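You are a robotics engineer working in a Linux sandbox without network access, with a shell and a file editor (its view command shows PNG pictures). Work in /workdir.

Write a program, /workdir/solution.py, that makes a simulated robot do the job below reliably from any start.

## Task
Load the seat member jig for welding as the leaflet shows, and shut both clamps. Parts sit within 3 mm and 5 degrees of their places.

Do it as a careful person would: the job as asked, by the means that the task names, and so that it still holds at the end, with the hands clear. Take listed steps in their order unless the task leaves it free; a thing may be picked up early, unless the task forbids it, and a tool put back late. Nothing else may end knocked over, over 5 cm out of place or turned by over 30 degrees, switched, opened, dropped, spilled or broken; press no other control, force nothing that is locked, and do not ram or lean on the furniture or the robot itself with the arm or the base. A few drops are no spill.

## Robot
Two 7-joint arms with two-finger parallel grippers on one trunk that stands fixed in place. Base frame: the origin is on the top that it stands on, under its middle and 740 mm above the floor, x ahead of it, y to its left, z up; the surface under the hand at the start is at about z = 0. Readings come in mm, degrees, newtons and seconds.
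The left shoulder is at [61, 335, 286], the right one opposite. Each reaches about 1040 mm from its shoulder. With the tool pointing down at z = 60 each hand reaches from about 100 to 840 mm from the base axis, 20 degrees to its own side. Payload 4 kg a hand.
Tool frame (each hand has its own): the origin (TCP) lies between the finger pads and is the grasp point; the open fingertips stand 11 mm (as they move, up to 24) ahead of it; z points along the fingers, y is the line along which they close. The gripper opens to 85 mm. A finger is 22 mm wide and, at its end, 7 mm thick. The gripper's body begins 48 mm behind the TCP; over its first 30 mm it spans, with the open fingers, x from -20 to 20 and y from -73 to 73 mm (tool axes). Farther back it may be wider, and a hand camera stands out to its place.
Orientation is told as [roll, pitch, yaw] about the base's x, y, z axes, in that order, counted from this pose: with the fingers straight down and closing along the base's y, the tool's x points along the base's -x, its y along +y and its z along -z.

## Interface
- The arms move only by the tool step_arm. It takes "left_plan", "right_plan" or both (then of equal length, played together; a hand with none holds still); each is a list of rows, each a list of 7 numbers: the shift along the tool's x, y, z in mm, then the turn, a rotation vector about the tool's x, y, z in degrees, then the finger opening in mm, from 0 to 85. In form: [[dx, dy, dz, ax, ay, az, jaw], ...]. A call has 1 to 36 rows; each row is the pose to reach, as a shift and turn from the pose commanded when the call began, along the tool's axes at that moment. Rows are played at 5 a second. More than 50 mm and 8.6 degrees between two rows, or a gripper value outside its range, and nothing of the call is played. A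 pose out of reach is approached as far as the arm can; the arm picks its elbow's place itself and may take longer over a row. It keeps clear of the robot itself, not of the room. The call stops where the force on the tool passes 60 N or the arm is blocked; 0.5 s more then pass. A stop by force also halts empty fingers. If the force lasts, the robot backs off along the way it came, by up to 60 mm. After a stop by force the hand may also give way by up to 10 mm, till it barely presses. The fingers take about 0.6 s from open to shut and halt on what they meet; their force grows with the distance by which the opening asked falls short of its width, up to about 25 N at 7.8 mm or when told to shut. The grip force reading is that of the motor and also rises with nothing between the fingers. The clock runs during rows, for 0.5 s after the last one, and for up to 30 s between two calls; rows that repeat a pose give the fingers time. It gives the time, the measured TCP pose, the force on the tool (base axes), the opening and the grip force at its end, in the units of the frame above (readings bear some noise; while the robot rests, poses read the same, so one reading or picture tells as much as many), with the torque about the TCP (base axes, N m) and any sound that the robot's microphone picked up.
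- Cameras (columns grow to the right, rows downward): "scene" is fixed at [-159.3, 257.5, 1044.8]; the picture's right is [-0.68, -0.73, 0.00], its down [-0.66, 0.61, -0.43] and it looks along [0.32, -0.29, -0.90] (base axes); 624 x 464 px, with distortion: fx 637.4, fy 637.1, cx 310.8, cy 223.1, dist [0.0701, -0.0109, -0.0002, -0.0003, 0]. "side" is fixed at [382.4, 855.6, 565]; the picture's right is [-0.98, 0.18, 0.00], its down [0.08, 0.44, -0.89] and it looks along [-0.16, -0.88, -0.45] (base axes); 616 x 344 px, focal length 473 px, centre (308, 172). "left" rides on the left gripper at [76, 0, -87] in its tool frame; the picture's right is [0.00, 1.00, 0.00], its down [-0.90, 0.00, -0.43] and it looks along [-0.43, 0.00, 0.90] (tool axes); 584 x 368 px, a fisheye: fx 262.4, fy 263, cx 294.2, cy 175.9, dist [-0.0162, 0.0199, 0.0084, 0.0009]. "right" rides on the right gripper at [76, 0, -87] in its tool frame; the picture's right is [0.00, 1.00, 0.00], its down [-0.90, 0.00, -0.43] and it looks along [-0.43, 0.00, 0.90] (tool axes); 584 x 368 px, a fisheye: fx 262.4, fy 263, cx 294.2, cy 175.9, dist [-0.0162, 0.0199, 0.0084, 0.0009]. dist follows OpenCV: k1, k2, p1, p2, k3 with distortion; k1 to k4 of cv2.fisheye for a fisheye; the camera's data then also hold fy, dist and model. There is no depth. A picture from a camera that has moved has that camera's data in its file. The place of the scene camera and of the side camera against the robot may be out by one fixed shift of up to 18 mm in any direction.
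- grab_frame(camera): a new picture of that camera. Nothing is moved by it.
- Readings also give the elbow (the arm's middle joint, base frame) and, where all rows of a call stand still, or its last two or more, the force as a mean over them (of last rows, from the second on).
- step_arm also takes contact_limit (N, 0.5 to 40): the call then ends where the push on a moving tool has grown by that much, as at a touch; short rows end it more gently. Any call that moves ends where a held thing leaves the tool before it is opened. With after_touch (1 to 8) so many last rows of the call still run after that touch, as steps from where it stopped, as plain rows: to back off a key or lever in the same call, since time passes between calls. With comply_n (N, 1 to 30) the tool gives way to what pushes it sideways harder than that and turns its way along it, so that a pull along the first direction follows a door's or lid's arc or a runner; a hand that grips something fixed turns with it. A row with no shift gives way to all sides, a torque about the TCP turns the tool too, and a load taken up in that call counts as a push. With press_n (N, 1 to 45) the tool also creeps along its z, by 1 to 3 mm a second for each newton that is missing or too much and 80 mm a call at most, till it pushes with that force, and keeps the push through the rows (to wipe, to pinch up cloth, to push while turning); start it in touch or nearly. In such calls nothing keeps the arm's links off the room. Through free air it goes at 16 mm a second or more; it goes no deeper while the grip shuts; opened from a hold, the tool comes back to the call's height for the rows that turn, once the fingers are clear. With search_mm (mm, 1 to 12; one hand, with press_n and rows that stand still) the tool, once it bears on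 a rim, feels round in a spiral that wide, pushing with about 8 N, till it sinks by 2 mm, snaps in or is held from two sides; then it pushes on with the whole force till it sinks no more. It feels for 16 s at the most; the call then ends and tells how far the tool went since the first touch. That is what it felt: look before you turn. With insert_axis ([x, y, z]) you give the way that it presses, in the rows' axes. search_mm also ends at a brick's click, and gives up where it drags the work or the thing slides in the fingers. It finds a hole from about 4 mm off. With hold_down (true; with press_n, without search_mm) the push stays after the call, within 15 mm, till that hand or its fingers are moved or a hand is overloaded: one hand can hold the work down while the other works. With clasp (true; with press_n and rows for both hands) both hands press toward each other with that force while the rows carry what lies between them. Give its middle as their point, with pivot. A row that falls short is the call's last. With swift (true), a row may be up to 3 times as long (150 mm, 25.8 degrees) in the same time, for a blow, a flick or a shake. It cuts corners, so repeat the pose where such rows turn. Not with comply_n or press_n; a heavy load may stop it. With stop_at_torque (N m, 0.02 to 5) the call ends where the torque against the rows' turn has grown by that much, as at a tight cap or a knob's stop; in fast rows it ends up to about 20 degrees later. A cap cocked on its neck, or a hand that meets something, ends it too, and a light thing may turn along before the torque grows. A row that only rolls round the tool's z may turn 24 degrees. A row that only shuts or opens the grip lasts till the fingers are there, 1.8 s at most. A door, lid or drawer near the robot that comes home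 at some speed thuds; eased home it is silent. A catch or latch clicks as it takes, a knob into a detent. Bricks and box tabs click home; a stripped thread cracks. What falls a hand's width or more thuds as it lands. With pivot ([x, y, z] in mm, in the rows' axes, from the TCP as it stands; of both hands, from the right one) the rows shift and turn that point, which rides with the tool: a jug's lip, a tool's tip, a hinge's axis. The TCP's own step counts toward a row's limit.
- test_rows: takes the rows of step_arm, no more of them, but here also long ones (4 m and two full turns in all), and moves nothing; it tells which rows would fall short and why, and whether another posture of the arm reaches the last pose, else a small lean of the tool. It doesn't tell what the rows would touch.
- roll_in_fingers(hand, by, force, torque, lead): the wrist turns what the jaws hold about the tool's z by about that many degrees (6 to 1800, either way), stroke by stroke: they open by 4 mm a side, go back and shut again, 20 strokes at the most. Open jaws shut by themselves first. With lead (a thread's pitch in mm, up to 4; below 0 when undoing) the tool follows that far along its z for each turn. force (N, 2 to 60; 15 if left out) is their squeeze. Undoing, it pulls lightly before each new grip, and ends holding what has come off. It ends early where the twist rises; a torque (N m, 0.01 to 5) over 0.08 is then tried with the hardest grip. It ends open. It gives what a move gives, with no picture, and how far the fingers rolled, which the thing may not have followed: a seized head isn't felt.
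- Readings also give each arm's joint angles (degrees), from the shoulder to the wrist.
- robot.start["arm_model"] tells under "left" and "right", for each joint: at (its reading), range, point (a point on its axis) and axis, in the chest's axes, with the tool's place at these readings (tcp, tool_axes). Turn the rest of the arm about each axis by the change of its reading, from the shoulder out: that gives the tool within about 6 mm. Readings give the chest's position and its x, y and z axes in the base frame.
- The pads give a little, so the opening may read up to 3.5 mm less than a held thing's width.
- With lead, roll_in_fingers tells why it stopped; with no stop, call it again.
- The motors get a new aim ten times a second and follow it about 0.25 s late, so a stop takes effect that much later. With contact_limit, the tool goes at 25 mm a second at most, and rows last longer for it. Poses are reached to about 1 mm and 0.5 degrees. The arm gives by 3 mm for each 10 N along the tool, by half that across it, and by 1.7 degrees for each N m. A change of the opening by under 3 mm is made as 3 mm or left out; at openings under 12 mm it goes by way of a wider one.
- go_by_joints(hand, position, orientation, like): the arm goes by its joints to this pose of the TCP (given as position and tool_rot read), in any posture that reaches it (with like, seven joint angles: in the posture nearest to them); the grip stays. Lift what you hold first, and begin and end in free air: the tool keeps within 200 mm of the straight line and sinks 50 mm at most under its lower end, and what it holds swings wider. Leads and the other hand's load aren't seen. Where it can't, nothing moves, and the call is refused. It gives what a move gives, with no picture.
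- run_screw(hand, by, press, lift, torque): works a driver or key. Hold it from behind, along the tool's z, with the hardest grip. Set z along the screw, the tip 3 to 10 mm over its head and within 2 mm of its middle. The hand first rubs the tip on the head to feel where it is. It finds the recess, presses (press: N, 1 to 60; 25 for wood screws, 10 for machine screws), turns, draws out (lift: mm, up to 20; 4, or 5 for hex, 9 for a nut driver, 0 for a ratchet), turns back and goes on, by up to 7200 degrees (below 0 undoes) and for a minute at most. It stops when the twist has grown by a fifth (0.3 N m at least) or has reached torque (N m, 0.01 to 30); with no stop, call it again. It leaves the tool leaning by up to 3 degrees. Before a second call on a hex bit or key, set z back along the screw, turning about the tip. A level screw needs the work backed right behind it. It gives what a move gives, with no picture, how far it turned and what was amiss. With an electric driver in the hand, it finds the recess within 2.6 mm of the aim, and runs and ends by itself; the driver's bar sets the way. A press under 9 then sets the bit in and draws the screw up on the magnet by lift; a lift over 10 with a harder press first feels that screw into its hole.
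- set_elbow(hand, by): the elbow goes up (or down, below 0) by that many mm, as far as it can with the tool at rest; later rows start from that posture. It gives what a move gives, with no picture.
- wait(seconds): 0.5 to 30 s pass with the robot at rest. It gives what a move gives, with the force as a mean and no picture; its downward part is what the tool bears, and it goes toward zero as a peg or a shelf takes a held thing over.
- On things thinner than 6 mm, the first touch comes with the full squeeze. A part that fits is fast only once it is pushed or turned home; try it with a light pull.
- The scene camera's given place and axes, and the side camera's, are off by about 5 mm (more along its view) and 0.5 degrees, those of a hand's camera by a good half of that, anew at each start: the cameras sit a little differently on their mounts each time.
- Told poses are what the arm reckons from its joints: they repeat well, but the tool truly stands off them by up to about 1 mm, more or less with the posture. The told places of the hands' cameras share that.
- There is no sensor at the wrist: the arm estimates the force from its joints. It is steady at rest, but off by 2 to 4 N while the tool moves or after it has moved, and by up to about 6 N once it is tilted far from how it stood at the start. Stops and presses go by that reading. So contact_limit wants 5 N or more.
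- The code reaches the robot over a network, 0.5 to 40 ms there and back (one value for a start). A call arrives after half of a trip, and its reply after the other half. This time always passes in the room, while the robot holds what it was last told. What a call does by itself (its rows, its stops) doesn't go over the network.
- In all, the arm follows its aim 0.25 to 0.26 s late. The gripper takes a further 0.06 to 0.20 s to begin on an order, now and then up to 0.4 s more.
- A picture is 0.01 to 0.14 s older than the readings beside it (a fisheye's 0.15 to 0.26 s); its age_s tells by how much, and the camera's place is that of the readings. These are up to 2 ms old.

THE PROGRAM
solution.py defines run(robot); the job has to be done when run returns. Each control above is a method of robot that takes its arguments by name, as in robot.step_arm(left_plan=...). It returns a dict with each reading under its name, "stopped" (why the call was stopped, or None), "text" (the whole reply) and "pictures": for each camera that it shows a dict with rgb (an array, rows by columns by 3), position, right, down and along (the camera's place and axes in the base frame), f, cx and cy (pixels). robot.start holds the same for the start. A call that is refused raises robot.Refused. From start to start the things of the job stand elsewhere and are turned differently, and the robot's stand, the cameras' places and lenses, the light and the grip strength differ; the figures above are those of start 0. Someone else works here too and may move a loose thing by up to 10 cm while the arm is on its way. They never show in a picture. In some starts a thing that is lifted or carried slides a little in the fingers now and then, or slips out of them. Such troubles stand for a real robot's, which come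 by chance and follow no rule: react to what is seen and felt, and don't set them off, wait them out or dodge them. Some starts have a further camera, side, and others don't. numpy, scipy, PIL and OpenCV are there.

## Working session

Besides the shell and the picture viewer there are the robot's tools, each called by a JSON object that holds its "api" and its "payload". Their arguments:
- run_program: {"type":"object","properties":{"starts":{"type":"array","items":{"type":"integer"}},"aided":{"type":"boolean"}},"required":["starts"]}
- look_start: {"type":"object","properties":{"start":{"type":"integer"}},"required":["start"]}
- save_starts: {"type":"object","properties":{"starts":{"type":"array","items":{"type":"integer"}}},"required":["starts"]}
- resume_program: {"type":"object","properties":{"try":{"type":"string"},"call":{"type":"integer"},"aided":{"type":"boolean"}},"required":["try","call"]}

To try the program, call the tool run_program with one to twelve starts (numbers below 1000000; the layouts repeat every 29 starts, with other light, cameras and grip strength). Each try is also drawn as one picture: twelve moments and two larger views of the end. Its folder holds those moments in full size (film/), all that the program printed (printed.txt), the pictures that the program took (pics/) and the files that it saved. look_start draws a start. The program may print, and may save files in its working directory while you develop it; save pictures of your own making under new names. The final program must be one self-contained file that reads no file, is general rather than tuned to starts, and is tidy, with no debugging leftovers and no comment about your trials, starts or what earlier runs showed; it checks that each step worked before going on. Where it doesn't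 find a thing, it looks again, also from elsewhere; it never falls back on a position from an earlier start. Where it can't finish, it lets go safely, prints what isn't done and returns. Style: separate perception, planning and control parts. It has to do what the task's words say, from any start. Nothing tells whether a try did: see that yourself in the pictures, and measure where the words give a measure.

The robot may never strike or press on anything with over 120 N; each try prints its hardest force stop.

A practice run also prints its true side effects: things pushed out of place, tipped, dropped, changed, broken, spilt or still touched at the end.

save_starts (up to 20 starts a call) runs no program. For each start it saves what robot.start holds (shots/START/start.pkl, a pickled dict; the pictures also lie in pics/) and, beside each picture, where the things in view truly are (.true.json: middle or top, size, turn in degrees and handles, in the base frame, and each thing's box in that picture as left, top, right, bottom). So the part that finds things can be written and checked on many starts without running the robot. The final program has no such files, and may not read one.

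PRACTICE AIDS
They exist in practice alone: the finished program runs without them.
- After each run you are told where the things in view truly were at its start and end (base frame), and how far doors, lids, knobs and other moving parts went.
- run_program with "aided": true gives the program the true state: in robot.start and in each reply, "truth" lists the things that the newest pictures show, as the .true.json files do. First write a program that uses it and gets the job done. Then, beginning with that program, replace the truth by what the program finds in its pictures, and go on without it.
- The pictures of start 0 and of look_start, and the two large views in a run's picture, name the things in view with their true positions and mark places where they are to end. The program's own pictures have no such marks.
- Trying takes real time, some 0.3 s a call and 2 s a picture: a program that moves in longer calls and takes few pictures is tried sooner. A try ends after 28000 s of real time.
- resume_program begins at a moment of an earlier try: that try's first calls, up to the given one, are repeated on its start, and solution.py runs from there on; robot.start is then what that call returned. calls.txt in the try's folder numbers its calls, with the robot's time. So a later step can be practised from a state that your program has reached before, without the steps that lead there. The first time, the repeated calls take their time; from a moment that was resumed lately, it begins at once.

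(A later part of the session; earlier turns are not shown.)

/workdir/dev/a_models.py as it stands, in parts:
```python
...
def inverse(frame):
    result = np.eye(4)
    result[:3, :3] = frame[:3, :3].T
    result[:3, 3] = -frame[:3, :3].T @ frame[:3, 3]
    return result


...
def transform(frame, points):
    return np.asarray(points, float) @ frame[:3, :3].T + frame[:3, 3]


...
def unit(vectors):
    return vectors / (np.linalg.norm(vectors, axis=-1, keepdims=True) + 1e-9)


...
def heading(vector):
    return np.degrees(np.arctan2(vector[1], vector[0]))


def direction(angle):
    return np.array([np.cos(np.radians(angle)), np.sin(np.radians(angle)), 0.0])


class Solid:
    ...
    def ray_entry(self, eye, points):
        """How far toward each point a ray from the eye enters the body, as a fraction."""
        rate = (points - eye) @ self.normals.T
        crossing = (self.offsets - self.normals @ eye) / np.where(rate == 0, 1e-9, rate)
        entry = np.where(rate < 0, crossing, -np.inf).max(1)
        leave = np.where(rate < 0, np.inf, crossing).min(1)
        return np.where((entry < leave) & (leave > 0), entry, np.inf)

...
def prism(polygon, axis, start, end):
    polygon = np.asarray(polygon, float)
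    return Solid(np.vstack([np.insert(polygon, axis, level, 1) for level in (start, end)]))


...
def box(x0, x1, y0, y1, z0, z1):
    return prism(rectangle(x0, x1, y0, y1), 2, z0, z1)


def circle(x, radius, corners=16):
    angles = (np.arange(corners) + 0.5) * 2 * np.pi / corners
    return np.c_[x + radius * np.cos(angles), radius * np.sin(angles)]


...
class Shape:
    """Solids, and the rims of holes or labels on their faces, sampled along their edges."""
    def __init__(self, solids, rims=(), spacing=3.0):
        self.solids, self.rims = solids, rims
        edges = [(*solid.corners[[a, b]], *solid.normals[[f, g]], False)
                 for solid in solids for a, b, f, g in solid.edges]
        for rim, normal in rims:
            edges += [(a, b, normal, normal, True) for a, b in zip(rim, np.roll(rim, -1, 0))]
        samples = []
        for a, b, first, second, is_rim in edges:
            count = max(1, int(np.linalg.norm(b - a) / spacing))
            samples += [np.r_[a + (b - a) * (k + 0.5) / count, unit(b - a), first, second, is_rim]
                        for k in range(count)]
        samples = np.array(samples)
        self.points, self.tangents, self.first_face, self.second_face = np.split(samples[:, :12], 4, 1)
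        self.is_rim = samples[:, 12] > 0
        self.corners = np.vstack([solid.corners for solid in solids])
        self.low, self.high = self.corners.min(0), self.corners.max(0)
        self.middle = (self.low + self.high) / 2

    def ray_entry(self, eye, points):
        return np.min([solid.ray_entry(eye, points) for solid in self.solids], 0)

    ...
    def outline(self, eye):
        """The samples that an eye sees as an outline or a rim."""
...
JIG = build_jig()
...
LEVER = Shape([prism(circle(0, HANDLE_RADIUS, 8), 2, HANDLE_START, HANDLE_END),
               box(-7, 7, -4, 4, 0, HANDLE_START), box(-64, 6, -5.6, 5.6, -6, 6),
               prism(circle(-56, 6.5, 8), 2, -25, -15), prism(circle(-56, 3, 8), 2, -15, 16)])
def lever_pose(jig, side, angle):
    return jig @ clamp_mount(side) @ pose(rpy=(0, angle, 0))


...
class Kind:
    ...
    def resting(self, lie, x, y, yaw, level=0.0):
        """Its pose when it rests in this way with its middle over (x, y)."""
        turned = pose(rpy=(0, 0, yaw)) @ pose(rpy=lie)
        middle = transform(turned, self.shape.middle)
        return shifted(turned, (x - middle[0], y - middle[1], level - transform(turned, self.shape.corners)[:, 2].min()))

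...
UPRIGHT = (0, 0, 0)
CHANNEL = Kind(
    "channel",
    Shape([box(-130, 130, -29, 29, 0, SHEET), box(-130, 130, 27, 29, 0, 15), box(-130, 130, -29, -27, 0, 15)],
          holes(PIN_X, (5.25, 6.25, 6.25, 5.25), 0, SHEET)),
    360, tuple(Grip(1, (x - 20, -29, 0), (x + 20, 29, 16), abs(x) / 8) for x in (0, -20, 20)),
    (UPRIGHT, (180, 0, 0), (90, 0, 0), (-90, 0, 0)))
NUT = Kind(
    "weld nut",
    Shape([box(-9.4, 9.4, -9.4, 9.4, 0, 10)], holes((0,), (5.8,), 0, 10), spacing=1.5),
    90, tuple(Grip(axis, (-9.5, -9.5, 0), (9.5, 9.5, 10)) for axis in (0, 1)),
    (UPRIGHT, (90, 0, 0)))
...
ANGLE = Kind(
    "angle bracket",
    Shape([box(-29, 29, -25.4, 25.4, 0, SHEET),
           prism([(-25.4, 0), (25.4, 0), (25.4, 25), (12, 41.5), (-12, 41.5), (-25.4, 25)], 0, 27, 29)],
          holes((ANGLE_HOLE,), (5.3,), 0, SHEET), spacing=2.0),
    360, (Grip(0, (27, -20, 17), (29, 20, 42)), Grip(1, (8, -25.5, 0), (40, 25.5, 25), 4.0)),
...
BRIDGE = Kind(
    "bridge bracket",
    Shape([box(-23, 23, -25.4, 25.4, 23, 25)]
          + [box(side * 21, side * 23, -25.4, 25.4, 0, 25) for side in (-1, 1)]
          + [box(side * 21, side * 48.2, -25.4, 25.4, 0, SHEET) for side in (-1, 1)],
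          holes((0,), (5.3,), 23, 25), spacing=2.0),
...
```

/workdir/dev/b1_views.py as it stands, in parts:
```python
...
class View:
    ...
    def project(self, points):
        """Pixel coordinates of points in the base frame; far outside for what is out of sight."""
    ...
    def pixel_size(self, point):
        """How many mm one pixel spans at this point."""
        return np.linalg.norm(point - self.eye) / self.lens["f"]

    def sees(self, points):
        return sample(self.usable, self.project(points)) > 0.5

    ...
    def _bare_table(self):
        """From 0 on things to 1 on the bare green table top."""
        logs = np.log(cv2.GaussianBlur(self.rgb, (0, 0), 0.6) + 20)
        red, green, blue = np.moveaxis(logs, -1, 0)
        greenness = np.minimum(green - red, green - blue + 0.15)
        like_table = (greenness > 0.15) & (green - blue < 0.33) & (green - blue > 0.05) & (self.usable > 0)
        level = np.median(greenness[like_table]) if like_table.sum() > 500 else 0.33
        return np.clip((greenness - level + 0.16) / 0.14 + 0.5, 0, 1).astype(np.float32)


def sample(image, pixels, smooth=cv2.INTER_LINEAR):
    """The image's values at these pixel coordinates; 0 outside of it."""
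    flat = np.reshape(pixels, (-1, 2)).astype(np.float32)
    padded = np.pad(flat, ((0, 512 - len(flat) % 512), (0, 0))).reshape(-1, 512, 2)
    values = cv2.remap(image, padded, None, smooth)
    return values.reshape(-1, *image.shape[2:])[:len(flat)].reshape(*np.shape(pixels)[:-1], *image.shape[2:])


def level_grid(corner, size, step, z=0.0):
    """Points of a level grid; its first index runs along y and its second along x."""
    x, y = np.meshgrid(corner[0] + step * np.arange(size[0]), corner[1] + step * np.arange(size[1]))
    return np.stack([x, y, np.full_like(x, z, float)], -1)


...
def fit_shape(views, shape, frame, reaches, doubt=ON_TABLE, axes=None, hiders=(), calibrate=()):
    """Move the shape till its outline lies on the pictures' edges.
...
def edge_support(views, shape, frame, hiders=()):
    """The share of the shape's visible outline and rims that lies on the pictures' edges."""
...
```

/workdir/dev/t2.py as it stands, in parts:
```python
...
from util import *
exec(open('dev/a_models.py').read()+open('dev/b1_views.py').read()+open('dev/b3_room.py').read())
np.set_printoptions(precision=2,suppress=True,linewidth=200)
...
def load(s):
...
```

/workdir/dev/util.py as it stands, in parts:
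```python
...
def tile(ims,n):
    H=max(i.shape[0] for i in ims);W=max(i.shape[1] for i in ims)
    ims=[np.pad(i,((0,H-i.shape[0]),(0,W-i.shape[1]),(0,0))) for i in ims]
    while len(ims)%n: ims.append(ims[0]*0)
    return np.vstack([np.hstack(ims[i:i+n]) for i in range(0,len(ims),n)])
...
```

View /workdir/pics/a.png

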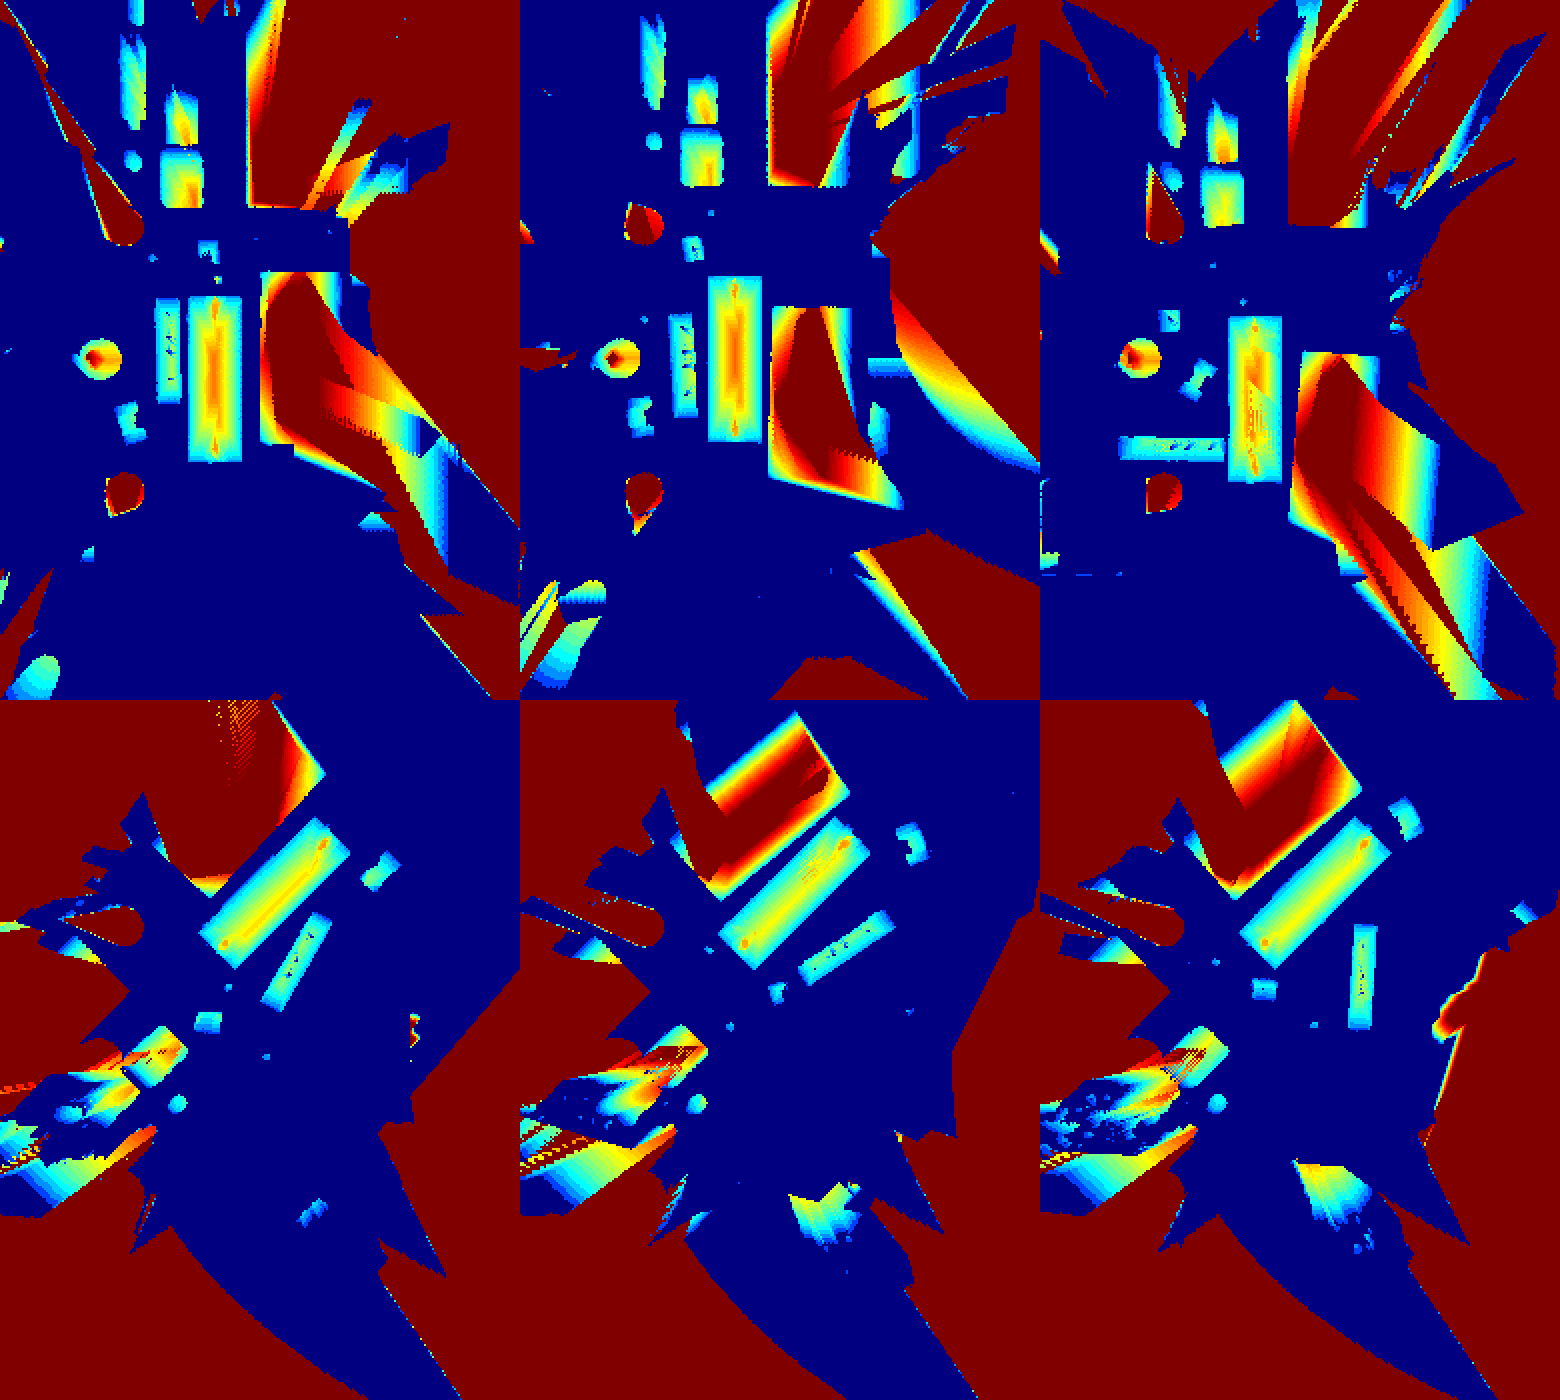

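```bash
cd /workdir; cat > dev/b2_parts.py <<'EOF'


class Plan:
    """A level patch of cells, on which views and shapes are laid out as seen from an eye."""

    def __init__(self, centre, half, step, z):
        self.step, self.z, self.size = step, z, 2 * int(half / step) + 1
        self.corner = np.asarray(centre[:2]) - step * (self.size // 2)
        self.cells = level_grid(self.corner, (self.size, self.size), step, z)

    def shadow(self, shape, frame, eye):
        """1 on the cells that the eye sees in line with the shape."""
        mask = np.zeros((self.size, self.size), np.uint8)
        for solid in shape.solids:
            sight = transform(frame, solid.corners) - eye
            spots = eye[:2] + sight[:, :2] * (self.z - eye[2]) / np.minimum(sight[:, 2:], -10)
            cv2.fillConvexPoly(mask, cv2.convexHull(np.int32(8 * (spots - self.corner) / self.step)), 1, shift=3)
        return mask

    def evidence(self, view, known):
        """1 where the view shows a thing, -1 where it shows bare table; and where it can tell."""
        pixels = view.project(self.cells)
        told = sample(view.usable, pixels)
        for shape, frame in known:
            told *= 1 - cv2.dilate(self.shadow(shape, frame, view.eye), np.ones((3, 3)))
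        return (1 - 2 * sample(view.bare, pixels)) * told, told


def match_silhouettes(plan, layers, kind, lie, count):
    """The best few rough poses of a part on the plan. layers pairs each eye with its evidence."""
    centre = plan.cells[plan.size // 2, plan.size // 2]
    radius = np.linalg.norm(kind.shape.high - kind.shape.low) / 2
    stamp = Plan(centre, 1.15 * radius + 4 * plan.step, plan.step, plan.z)
    yaws = np.linspace(0, kind.period if lie == UPRIGHT else 360, int(kind.period * radius / plan.step / 90) + 4,
                       endpoint=False)
    scores = np.zeros((len(yaws), plan.size, plan.size), np.float32)
    for score, yaw in zip(scores, yaws):
        for eye, evidence in layers:
            body = stamp.shadow(kind.shape, kind.resting(lie, *centre[:2], yaw), eye)
            inner, outer = body - cv2.erode(body, np.ones((5, 5))), cv2.dilate(body, np.ones((5, 5))) - body
            kernel = 0.2 * body / body.sum() + 0.3 * inner / inner.sum() - 0.5 * outer / max(outer.sum(), 1)
            score += cv2.filter2D(evidence, -1, kernel.astype(np.float32), borderType=cv2.BORDER_CONSTANT)
    width = max(3, int(radius / plan.step / 2))
    peaks = np.argwhere((scores == ndimage.maximum_filter(scores, (len(yaws) // 8 + 2, width, width), mode="wrap"))
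                        & (scores > 0.25 * len(layers)))
    peaks = peaks[np.argsort(-scores[tuple(peaks.T)])[:count]]
    return [(scores[k, row, column] / len(layers), kind.resting(lie, *plan.cells[row, column, :2], yaws[k]))
            for k, row, column in peaks]


def best_views(views, point, known, count):
    """The views that show a place most sharply and from above."""
    def merit(view):
        clear = all(shape.ray_entry(transform(inverse(frame), view.eye), transform(inverse(frame), point[None]))[0] > 1
                    for shape, frame in known)
        around = point + np.array([direction(angle) for angle in range(0, 360, 45)]) * 25
        return clear * view.sees(around).mean() ** 2 * unit(view.eye - point)[2] ** 2 / view.pixel_size(point)
    merits = np.array([merit(view) for view in views])
    return [views[k] for k in np.argsort(-merits)[:count] if merits[k] > 0.3 * merits.max()]


def has_its_colour(views, kind, frame):
    """Whether the thing at this pose is golden or grey, as its kind should be."""
    points = transform(frame, 0.7 * (kind.shape.points - kind.shape.middle) + kind.shape.middle)
    colours = np.vstack([sample(view.rgb, view.project(points))[view.sees(points)] for view in views])
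    if not len(colours):
        return False
    red, green, blue = np.log(colours + 20).T
    golden = np.mean((red - blue > 0.35) & (green - blue > 0.25))
    coloured = np.mean(abs(red - blue) > 0.45)
    return golden > 0.3 if kind.golden else coloured < 0.4


@dataclass
class Sighting:
    """A part that was seen lying on the table, and how well it fitted the pictures."""
    kind: Kind
    frame: np.ndarray
    score: float

    @property
    def middle(self):
        return transform(self.frame, self.kind.shape.middle)


def inspect_place(views, kind, lie, centre, spread, known):
    """The best fit of a part that lies within spread of a place; None if there is none."""
    height = transform(kind.resting(lie, 0, 0, 0), kind.shape.middle)[2]
    radius = np.linalg.norm(kind.shape.high - kind.shape.low) / 2
    views = best_views(views, np.r_[centre[:2], height], known, 4)
    if not views:
        return None
    plan = Plan(centre, spread + 1.2 * radius, 0.7 + radius / 45, height)
    layers = [(view.eye, plan.evidence(view, known)[0]) for view in views]
    sightings = []
    for match, rough in match_silhouettes(plan, layers, kind, lie, 1 + 3 * kind.period // 360):
        frame = fit_shape(views, kind.shape, rough, (5, 3, 2, 2), hiders=known)
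        if has_its_colour(views, kind, frame):
            sightings.append(Sighting(kind, frame, 0.35 * match + 0.65 * edge_support(views, kind.shape, frame, known)))
    return max(sightings, key=lambda sighting: sighting.score, default=None)


def find_parts(views, kind, lies, centre, spread, known):
    """The parts of a kind that the views show on the table within spread of a place, the surest first."""
    radius = np.linalg.norm(kind.shape.high - kind.shape.low) / 2
    plan = Plan(centre, spread + radius, 2 + radius / 40, 5.0)
    total, weight = np.zeros((2, plan.size, plan.size), np.float32)
    for view in views:
        evidence, told = plan.evidence(view, known)
        sight = view.eye - plan.cells
        trust = np.float32((sight[..., 2] / np.linalg.norm(sight, axis=2)) ** 4 * view.lens["f"] / sight[..., 2])
        total += trust * evidence
        weight += trust * told
    overhead = [(np.r_[centre[:2], 1e5], total / (weight + 0.02))]
    sightings = []
    for lie in lies:
        places = []
        for _, rough in match_silhouettes(plan, overhead, kind, lie, 40):
            middle = transform(rough, kind.shape.middle)
            if all(np.linalg.norm(middle - other) > 30 for other in places):
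                places.append(middle)
        sightings += [inspect_place(views, kind, lie, place, 15, known) for place in places[:2 + 360 // kind.period]]
    distinct = []
    for sighting in sorted(filter(None, sightings), key=lambda sighting: -sighting.score):
        if all(np.linalg.norm(sighting.middle - other.middle) > 15 for other in distinct):
            distinct.append(sighting)
    return distinct
EOF
cat > dev/t3.py <<'EOF'
import sys;sys.path.insert(0,'dev')
exec(open('dev/t2.py').read().split("if __name__")[0]+open('dev/b2_parts.py').read())
KN={'pressed channel':CHANNEL,'large weld nut':NUT,'dark angle bracket':ANGLE,'gold bridge bracket':BRIDGE}
def trueparts(s,kind):
    log=pickle.load(open(f'data/survey_{s}.pkl','rb'));th={}
    for l in log:
        T=l['truth'] or []
        for t in (T['things'] if isinstance(T,dict) else T):
            if KN.get(t['name']) is kind: th[tuple(t['centre'])]=t
    return list(th.values())
if __name__=='__main__':
  for s in map(int,sys.argv[1:]):
    V,j=load(s);known=[(JIG,j)]+[(LEVER,lever_pose(j,k,95)) for k in(-1,1)]
    for kind in (CHANNEL,NUT,ANGLE,BRIDGE):
        t=time.time();S=find_parts(V,kind,[UPRIGHT],transform(j,(-40,-80,0)),450,known);out=[]
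        T=trueparts(s,kind)
        for g in S:
            tt=min(T,key=lambda t:np.linalg.norm(g.middle-t['centre']));d=g.middle-tt['centre']
            out.append(f"{g.score:.2f}"+(f"({d[0]:.1f},{d[1]:.1f},{(heading(g.frame[:3,0])-tt['yaw']+kind.period/2)%kind.period-kind.period/2:.1f})" if np.linalg.norm(d)<15 else 'x'+str(np.round(transform(inverse(j),g.middle)[:2]))))
        print(s,kind.name,round(time.time()-t,1),*out)
EOF
python dev/t3.py 0 1 2 3 4 12 13 21 25 28
```

```text
0 channel 3.7 0.69(-0.5,0.4,-0.0) 0.39x[-136.  144.] 0.34x[ -9. 143.]
0 weld nut 0.8 0.69(-0.6,-0.1,-2.0) 0.57(-0.9,1.3,4.7) 0.23x[-335.   -3.]
0 angle bracket 2.5 0.75(0.4,1.2,-0.4)
0 bridge bracket 1.9 0.68(1.0,-0.9,0.7)
1 channel 3.8 0.75(0.2,-0.2,-0.3) 0.37x[  2. 141.] 0.35x[172. 146.]
1 weld nut 0.8 0.73(0.4,-0.2,1.2) 0.68(0.1,-0.3,1.4) 0.42x[-440.   94.] 0.31x[  30. -110.] 0.24x[-320. -115.]
1 angle bracket 2.5 0.68(1.6,-0.7,0.3) 0.29x[  17. -134.]
1 bridge bracket 1.9 0.75(0.7,0.2,-0.1)
2 channel 3.7 0.70(0.4,-1.1,-0.1) 0.38x[-53. 129.] 0.37x[ 33. 134.]
2 weld nut 0.8 0.72(-0.0,-1.3,1.0) 0.67(0.0,-1.2,2.2) 0.39x[-442.   94.]
2 angle bracket 2.5 0.74(-0.0,-1.6,0.5) 0.39x[ -65. -193.]
2 bridge bracket 1.9 0.80(1.6,-0.2,0.4)
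3 channel 3.7 0.73(-0.9,0.5,-0.2) 0.41x[-29. 137.]
3 weld nut 0.7 0.72(-0.5,-1.4,0.5) 0.59(-1.3,-1.1,-1.0) 0.31x[-222. -158.]
3 angle bracket 2.4 0.73(-0.4,-0.5,0.5) 0.38x[  99. -202.]
3 bridge bracket 1.9 0.85(-0.3,-0.1,-0.0)
4 channel 3.3 0.79(-0.3,0.4,-0.3) 0.40x[-54. 131.] 0.37x[-562.  112.]
4 weld nut 0.8 0.78(-1.1,0.7,0.5) 0.73(-1.0,0.7,2.4) 0.37x[-440.   94.]
4 angle bracket 2.5 0.44x[  67. -298.]
4 bridge bracket 1.9 0.78(-0.4,0.5,-0.0)
12 channel 4.0 0.76(-1.0,0.7,-0.1) 0.37x[133. 115.]
12 weld nut 0.9 0.75(-0.8,1.1,-1.2) 0.69(-0.7,1.1,1.3) 0.40x[-440.   92.] 0.24x[-258.  -84.]
12 angle bracket 2.6 0.78(0.2,0.3,0.3) 0.35x[ -87. -131.] 0.31x[ 121. -121.]
12 bridge bracket 1.9 0.77(-0.4,1.1,0.3)
13 channel 3.2 0.79(-0.6,-0.8,-0.2) 0.38x[-66. 144.]
13 weld nut 0.8 0.70(0.6,-0.0,1.0) 0.68(0.8,0.5,-1.1) 0.30x[-197. -137.] 0.26x[  85. -103.] 0.24x[-154. -127.]
13 angle bracket 2.4 0.73(-0.5,-0.7,-0.1) 0.37x[-133. -144.] 0.30x[  71. -124.]
13 bridge bracket 1.9 0.69(0.3,-1.1,-0.4)
21 channel 2.9 0.67(-0.1,-1.0,-0.4)
21 weld nut 0.8 0.77(0.6,0.0,-0.1) 0.74(-0.1,0.2,-0.3) 0.38x[-440.   93.] 0.28x[-178. -197.]
21 angle bracket 2.4 0.75(0.5,-0.8,0.3) 0.33x[ 126. -311.]
21 bridge bracket 1.8 0.79(0.2,-0.0,-0.1)
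25 channel 3.4 0.68(0.3,-0.1,-0.1) 0.38x[-35. 151.] 0.36x[ 40. 146.]
25 weld nut 0.7 0.66(1.2,0.1,0.9) 0.66(1.3,-0.4,3.4)
25 angle bracket 2.1 0.73(1.2,-0.3,-0.2)
25 bridge bracket 1.7 0.82(0.7,0.1,0.4)
28 channel 3.3 0.75(-0.6,-0.4,0.4) 0.38x[-60. 136.] 0.38x[126. 127.]
28 weld nut 0.7 0.66(0.5,0.3,0.0) 0.65(0.7,0.5,-0.6) 0.25x[-383.  -67.]
28 angle bracket 2.7 0.69(0.2,1.0,-0.1) 0.39x[-233. -137.] 0.28x[ -23. -122.]
28 bridge bracket 2.0 0.75(0.6,-0.9,0.7)
```

```bash
cd /workdir; cat > dev/t4.py <<'EOF'
import sys;sys.path.insert(0,'dev')
exec(open('dev/t3.py').read().split("\nif __name__")[0])
s=4;V,j=load(s);known=[(JIG,j)]+[(LEVER,lever_pose(j,k,95)) for k in(-1,1)]
c=np.array(trueparts(s,ANGLE)[0]['centre'])
print(inspect_place(V,ANGLE,UPRIGHT,c,15,known))
ims=[]
for v in V:
    p=Plan(c,100,1,5);px=v.project(p.cells)
    if not v.sees(c[None])[0]: continue
    ims.append(gam(sample(v.rgb,px).astype(np.uint8)[::-1,:,::-1]));ims.append(cv2.cvtColor((127+127*p.evidence(v,known)[0]).astype(np.uint8)[::-1],8))
cv2.imwrite('pics/a.png',tile(ims,8))
EOF
python dev/t4.py
```

```text
Sighting(kind=Kind(name='angle bracket', shape=<__main__.Shape object at 0x7f77dad9ec40>, period=360, grips=(Grip(axis=0, low=(27, -20, 17), high=(29, 20, 42), penalty=0.0), Grip(axis=1, low=(8, -25.5, 0), high=(40, 25.5, 25), penalty=4.0)), lies=((0, 0, 0), (0, 90, 0), (90, 0, 0), (-90, 0, 0), (0, -144.5, 0)), golden=False), frame=array([[  0.47,   0.88,   0.  , 101.01],
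       [ -0.88,   0.47,   0.  ,  56.8 ],
       [  0.  ,  -0.  ,   1.  ,  -0.  ],
       [  0.  ,   0.  ,   0.  ,   1.  ]]), score=np.float32(0.7584994))
```

View /workdir/pics/a.png

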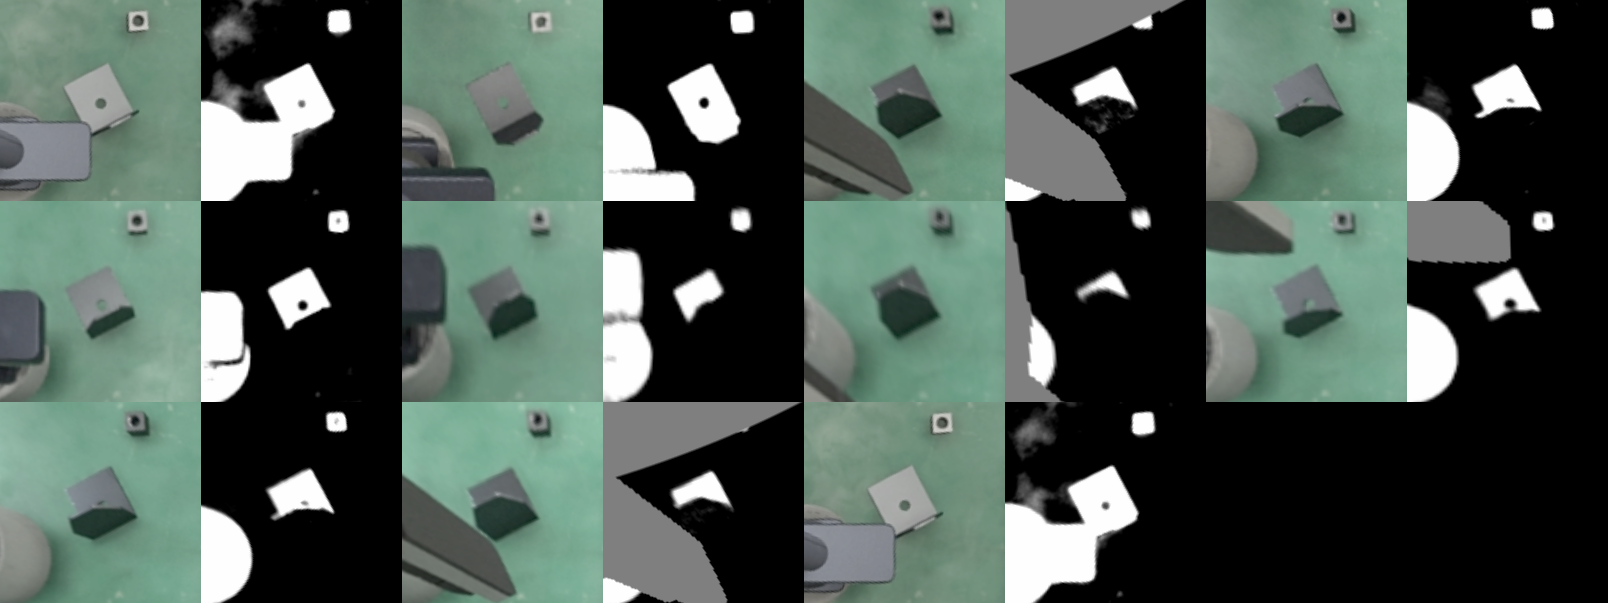

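```bash
cd /workdir; python - <<'EOF'
import re
p='dev/b1_views.py';s=open(p).read()
old=s[s.index("        level = np.median(greenness[like_table])"):s.index("\n\ndef sample(")]
new='''        if like_table.sum() < 500:
            return np.zeros_like(self.usable)
        by_colour = (greenness - np.median(greenness[like_table]) + 0.16) / 0.14
        by_brightness = (green - np.median(green[like_table]) + 0.5) / 0.2
        return np.clip(np.minimum(by_colour, by_brightness) + 0.5, 0, 1).astype(np.float32)
'''
s=s.replace(old,new).replace('"""From 0 on things to 1 on the bare green table top."""','"""From 0 on things to 1 on the bare green table top; metal that mirrors it is darker."""');open(p,'w').write(s)
p='dev/b2_parts.py';s=open(p).read()
old=s[s.index("def find_parts"):]
new='''def find_parts(views, kind, lies, centre, spread, known, wanted=1):
    """Up to so many parts of a kind that the views show on the table within spread of a place."""
    plan = Plan(centre, spread + kind.shape.radius, 2 + kind.shape.radius / 40, 5.0)
    total, weight = np.zeros((2, plan.size, plan.size), np.float32)
    for view in views:
        evidence, told = plan.evidence(view, known)
        sight = view.eye - plan.cells
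        trust = np.float32((sight[..., 2] / np.linalg.norm(sight, axis=2)) ** 4 * view.lens["f"] / sight[..., 2])
        total += trust * evidence
        weight += trust * told
    overhead = [(np.r_[centre[:2], 1e5], total / (weight + 0.02))]
    places, sightings = [], []
    roughs = [found for lie in lies for found in match_silhouettes(plan, overhead, kind, lie, 60)]
    for _, rough in sorted(roughs, key=lambda found: -found[0]):
        place = transform(rough, kind.shape.middle)
        taken = places + [sighting.middle for sighting in sightings]
        if np.linalg.norm((place - centre)[:2]) > spread or any(np.linalg.norm(place - other) < 20 for other in taken):
            continue
        places.append(place)
        fits = filter(None, (inspect_place(views, kind, lie, place, 20, known) for lie in lies))
        best = max(fits, key=lambda sighting: sighting.score, default=None)
        if best and best.score > SURE and all(np.linalg.norm(best.middle - other.middle) > 15 for other in sightings):
            sightings.append(best)
        if len(sightings) == wanted or len(places) == wanted + 5:
            break
    return sightings
'''
s=s.replace(old,new)
s=s.replace('''    radius = np.linalg.norm(kind.shape.high - kind.shape.low) / 2
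    stamp''','''    radius = kind.shape.radius
    stamp''').replace('''    radius = np.linalg.norm(kind.shape.high - kind.shape.low) / 2
    views =''','''    views =''').replace("spread + 1.2 * radius, 0.7 + radius / 45","spread + 1.2 * kind.shape.radius, 0.7 + kind.shape.radius / 45")
s=s.replace('''@dataclass
class Sighting:''','''SURE = 0.5


@dataclass
class Sighting:''')
open(p,'w').write(s)
p='dev/a_models.py';s=open(p).read()
s=s.replace('''        self.middle = (self.low + self.high) / 2

    def ray_entry(self, eye, points):
        return np.min''','''        self.middle, self.radius = (self.low + self.high) / 2, np.linalg.norm(self.high - self.low) / 2

    def ray_entry(self, eye, points):
        return np.min''');open(p,'w').write(s)
EOF
sed -i 's/450,known)/500,known,2 if kind is NUT else 1)/' dev/t3.py; python dev/t3.py 0 1 2 3 4 12 13 21 25 28;  python dev/t2.py 0 12 21 1 3 25
```

```text
0 channel 1.7 0.67(-0.5,0.4,-0.0)
0 weld nut 0.6 0.71(-0.6,-0.1,-2.0) 0.54(-0.9,1.4,5.5)
0 angle bracket 1.5 0.75(0.4,1.2,-0.4)
0 bridge bracket 0.9 0.67(1.0,-0.9,0.7)
1 channel 1.6 0.75(0.2,-0.2,-0.3)
1 weld nut 0.5 0.74(0.4,-0.2,1.2) 0.68(0.1,-0.3,1.4)
1 angle bracket 1.5 0.69(1.6,-0.7,0.2)
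1 bridge bracket 1.0 0.74(0.7,0.2,-0.1)
2 channel 1.7 0.71(0.4,-1.1,-0.1)
2 weld nut 0.6 0.68(0.0,-1.2,2.2) 0.73(-0.0,-1.3,1.0)
2 angle bracket 1.6 0.76(-0.0,-1.6,0.5)
2 bridge bracket 1.0 0.76(1.6,-0.2,0.4)
3 channel 2.0 0.72(-0.5,-0.1,-0.3)
3 weld nut 0.6 0.74(-0.5,-1.4,0.5) 0.65(-1.3,-1.1,-0.3)
3 angle bracket 1.5 0.75(-0.4,-0.5,0.5)
3 bridge bracket 1.0 0.84(-0.3,-0.1,-0.0)
4 channel 1.8 0.78(-0.3,0.4,-0.3)
4 weld nut 0.6 0.78(-1.1,0.7,0.5) 0.73(-1.0,0.7,2.4)
4 angle bracket 1.5 0.79(-1.0,0.8,-0.1)
4 bridge bracket 0.9 0.75(-0.4,0.5,-0.0)
12 channel 2.0 0.76(-1.0,0.7,-0.1)
12 weld nut 0.6 0.77(-0.8,1.1,-1.2) 0.71(-0.7,1.1,1.3)
12 angle bracket 1.6 0.81(0.2,0.3,0.3)
12 bridge bracket 0.9 0.77(-0.4,1.1,0.3)
13 channel 1.9 0.79(-0.6,-0.8,-0.2)
13 weld nut 0.6 0.72(0.6,-0.0,1.0) 0.70(0.7,0.5,-1.4)
13 angle bracket 1.6 0.77(-0.5,-0.7,-0.1)
13 bridge bracket 1.0 0.68(0.3,-1.1,-0.4)
21 channel 1.7 0.67(-0.1,-1.0,-0.4)
21 weld nut 0.6 0.73(-0.1,0.2,-0.2) 0.77(0.6,0.0,-0.1)
21 angle bracket 1.6 0.78(0.5,-0.8,0.3)
21 bridge bracket 1.0 0.76(0.2,-0.0,-0.1)
25 channel 1.7 0.68(0.3,-0.1,-0.1)
25 weld nut 0.5 0.67(1.3,-0.4,3.4) 0.67(1.2,0.1,0.9)
25 angle bracket 1.5 0.75(1.2,-0.3,-0.2)
25 bridge bracket 0.9 0.78(0.7,0.1,0.4)
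28 channel 1.8 0.75(-0.6,-0.4,0.4)
28 weld nut 0.6 0.68(0.5,0.3,0.5) 0.66(0.6,0.6,-0.7)
28 angle bracket 1.5 0.72(0.2,1.0,-0.1)
28 bridge bracket 1.0 0.74(0.6,-0.9,0.7)
1.1172969341278076
0.9907019138336182
1.1634483337402344
0.9451339244842529
0.9442484378814697
0.9382178783416748
```

View /workdir/pics/a.png

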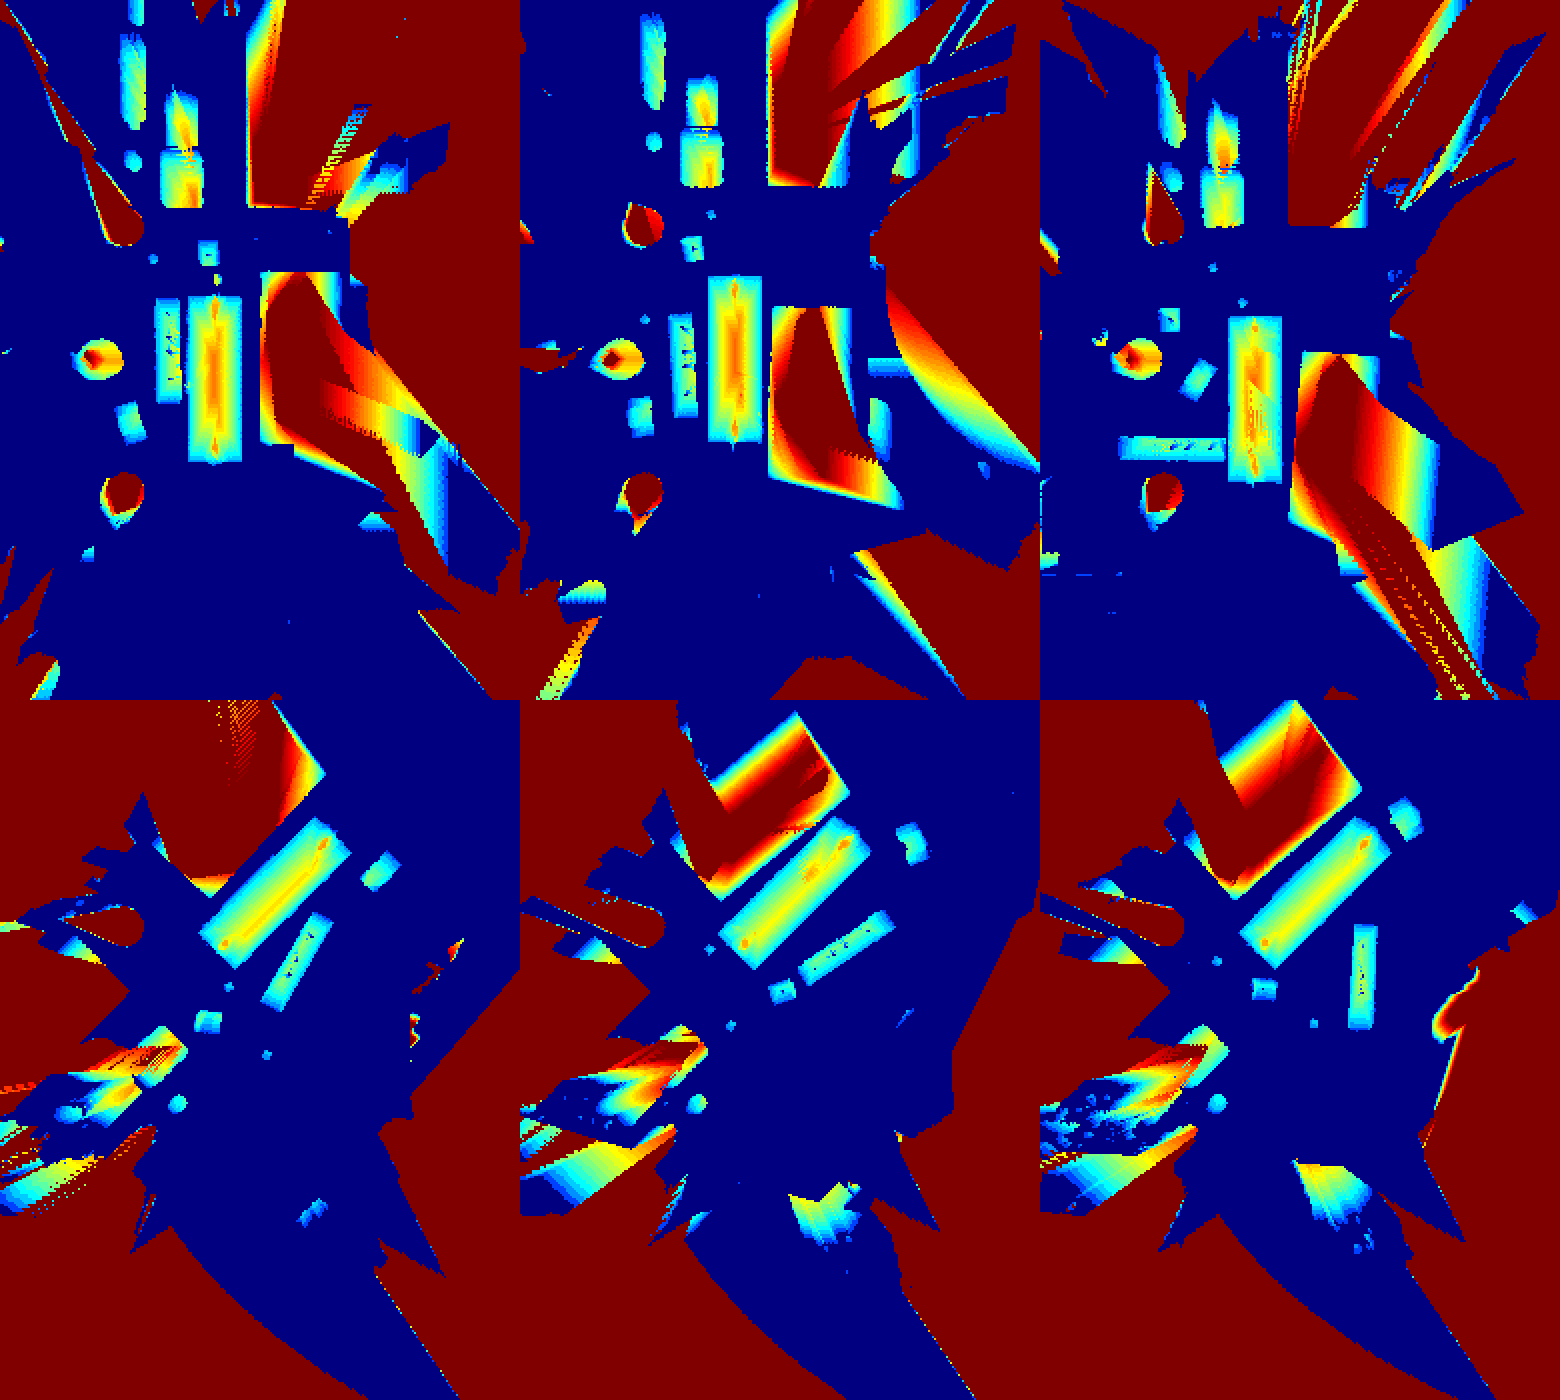

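```bash
cd /workdir; cat > dev/t5.py <<'EOF'
import sys;sys.path.insert(0,'dev')
exec(open('dev/t3.py').read().split("\nif __name__")[0])
ims=[]
POST=Shape([prism(circle(0,48),2,0,100),box(-45,72,-28,28,85,125)],spacing=5)
for s in (4,12):
  V,j=load(s)
  for v in V:
    c=np.array([0,0,100.])
    if not v.sees(c[None])[0]: continue
    u=v.project(c).astype(int);im=np.pad(v.rgb,((200,200),(200,200),(0,0)))[u[1]+100:u[1]+300,u[0]+100:u[0]+300]
    im=cv2.resize(gam(im.astype(np.uint8)[:,:,::-1]),None,fx=2,fy=2,interpolation=cv2.INTER_CUBIC)
    for p in v.project(POST.points[POST.outline(v.eye)]): cv2.circle(im,tuple(((p-u+100)*2+.5).astype(int)),1,(0,0,255),-1)
    cv2.putText(im,str(np.round(v.eye)),(5,15),0,.5,(0,255,255));ims.append(im)
cv2.imwrite('pics/a.png',tile(ims[:16],4))
EOF
python dev/t5.py
```

```text
(no output)
```

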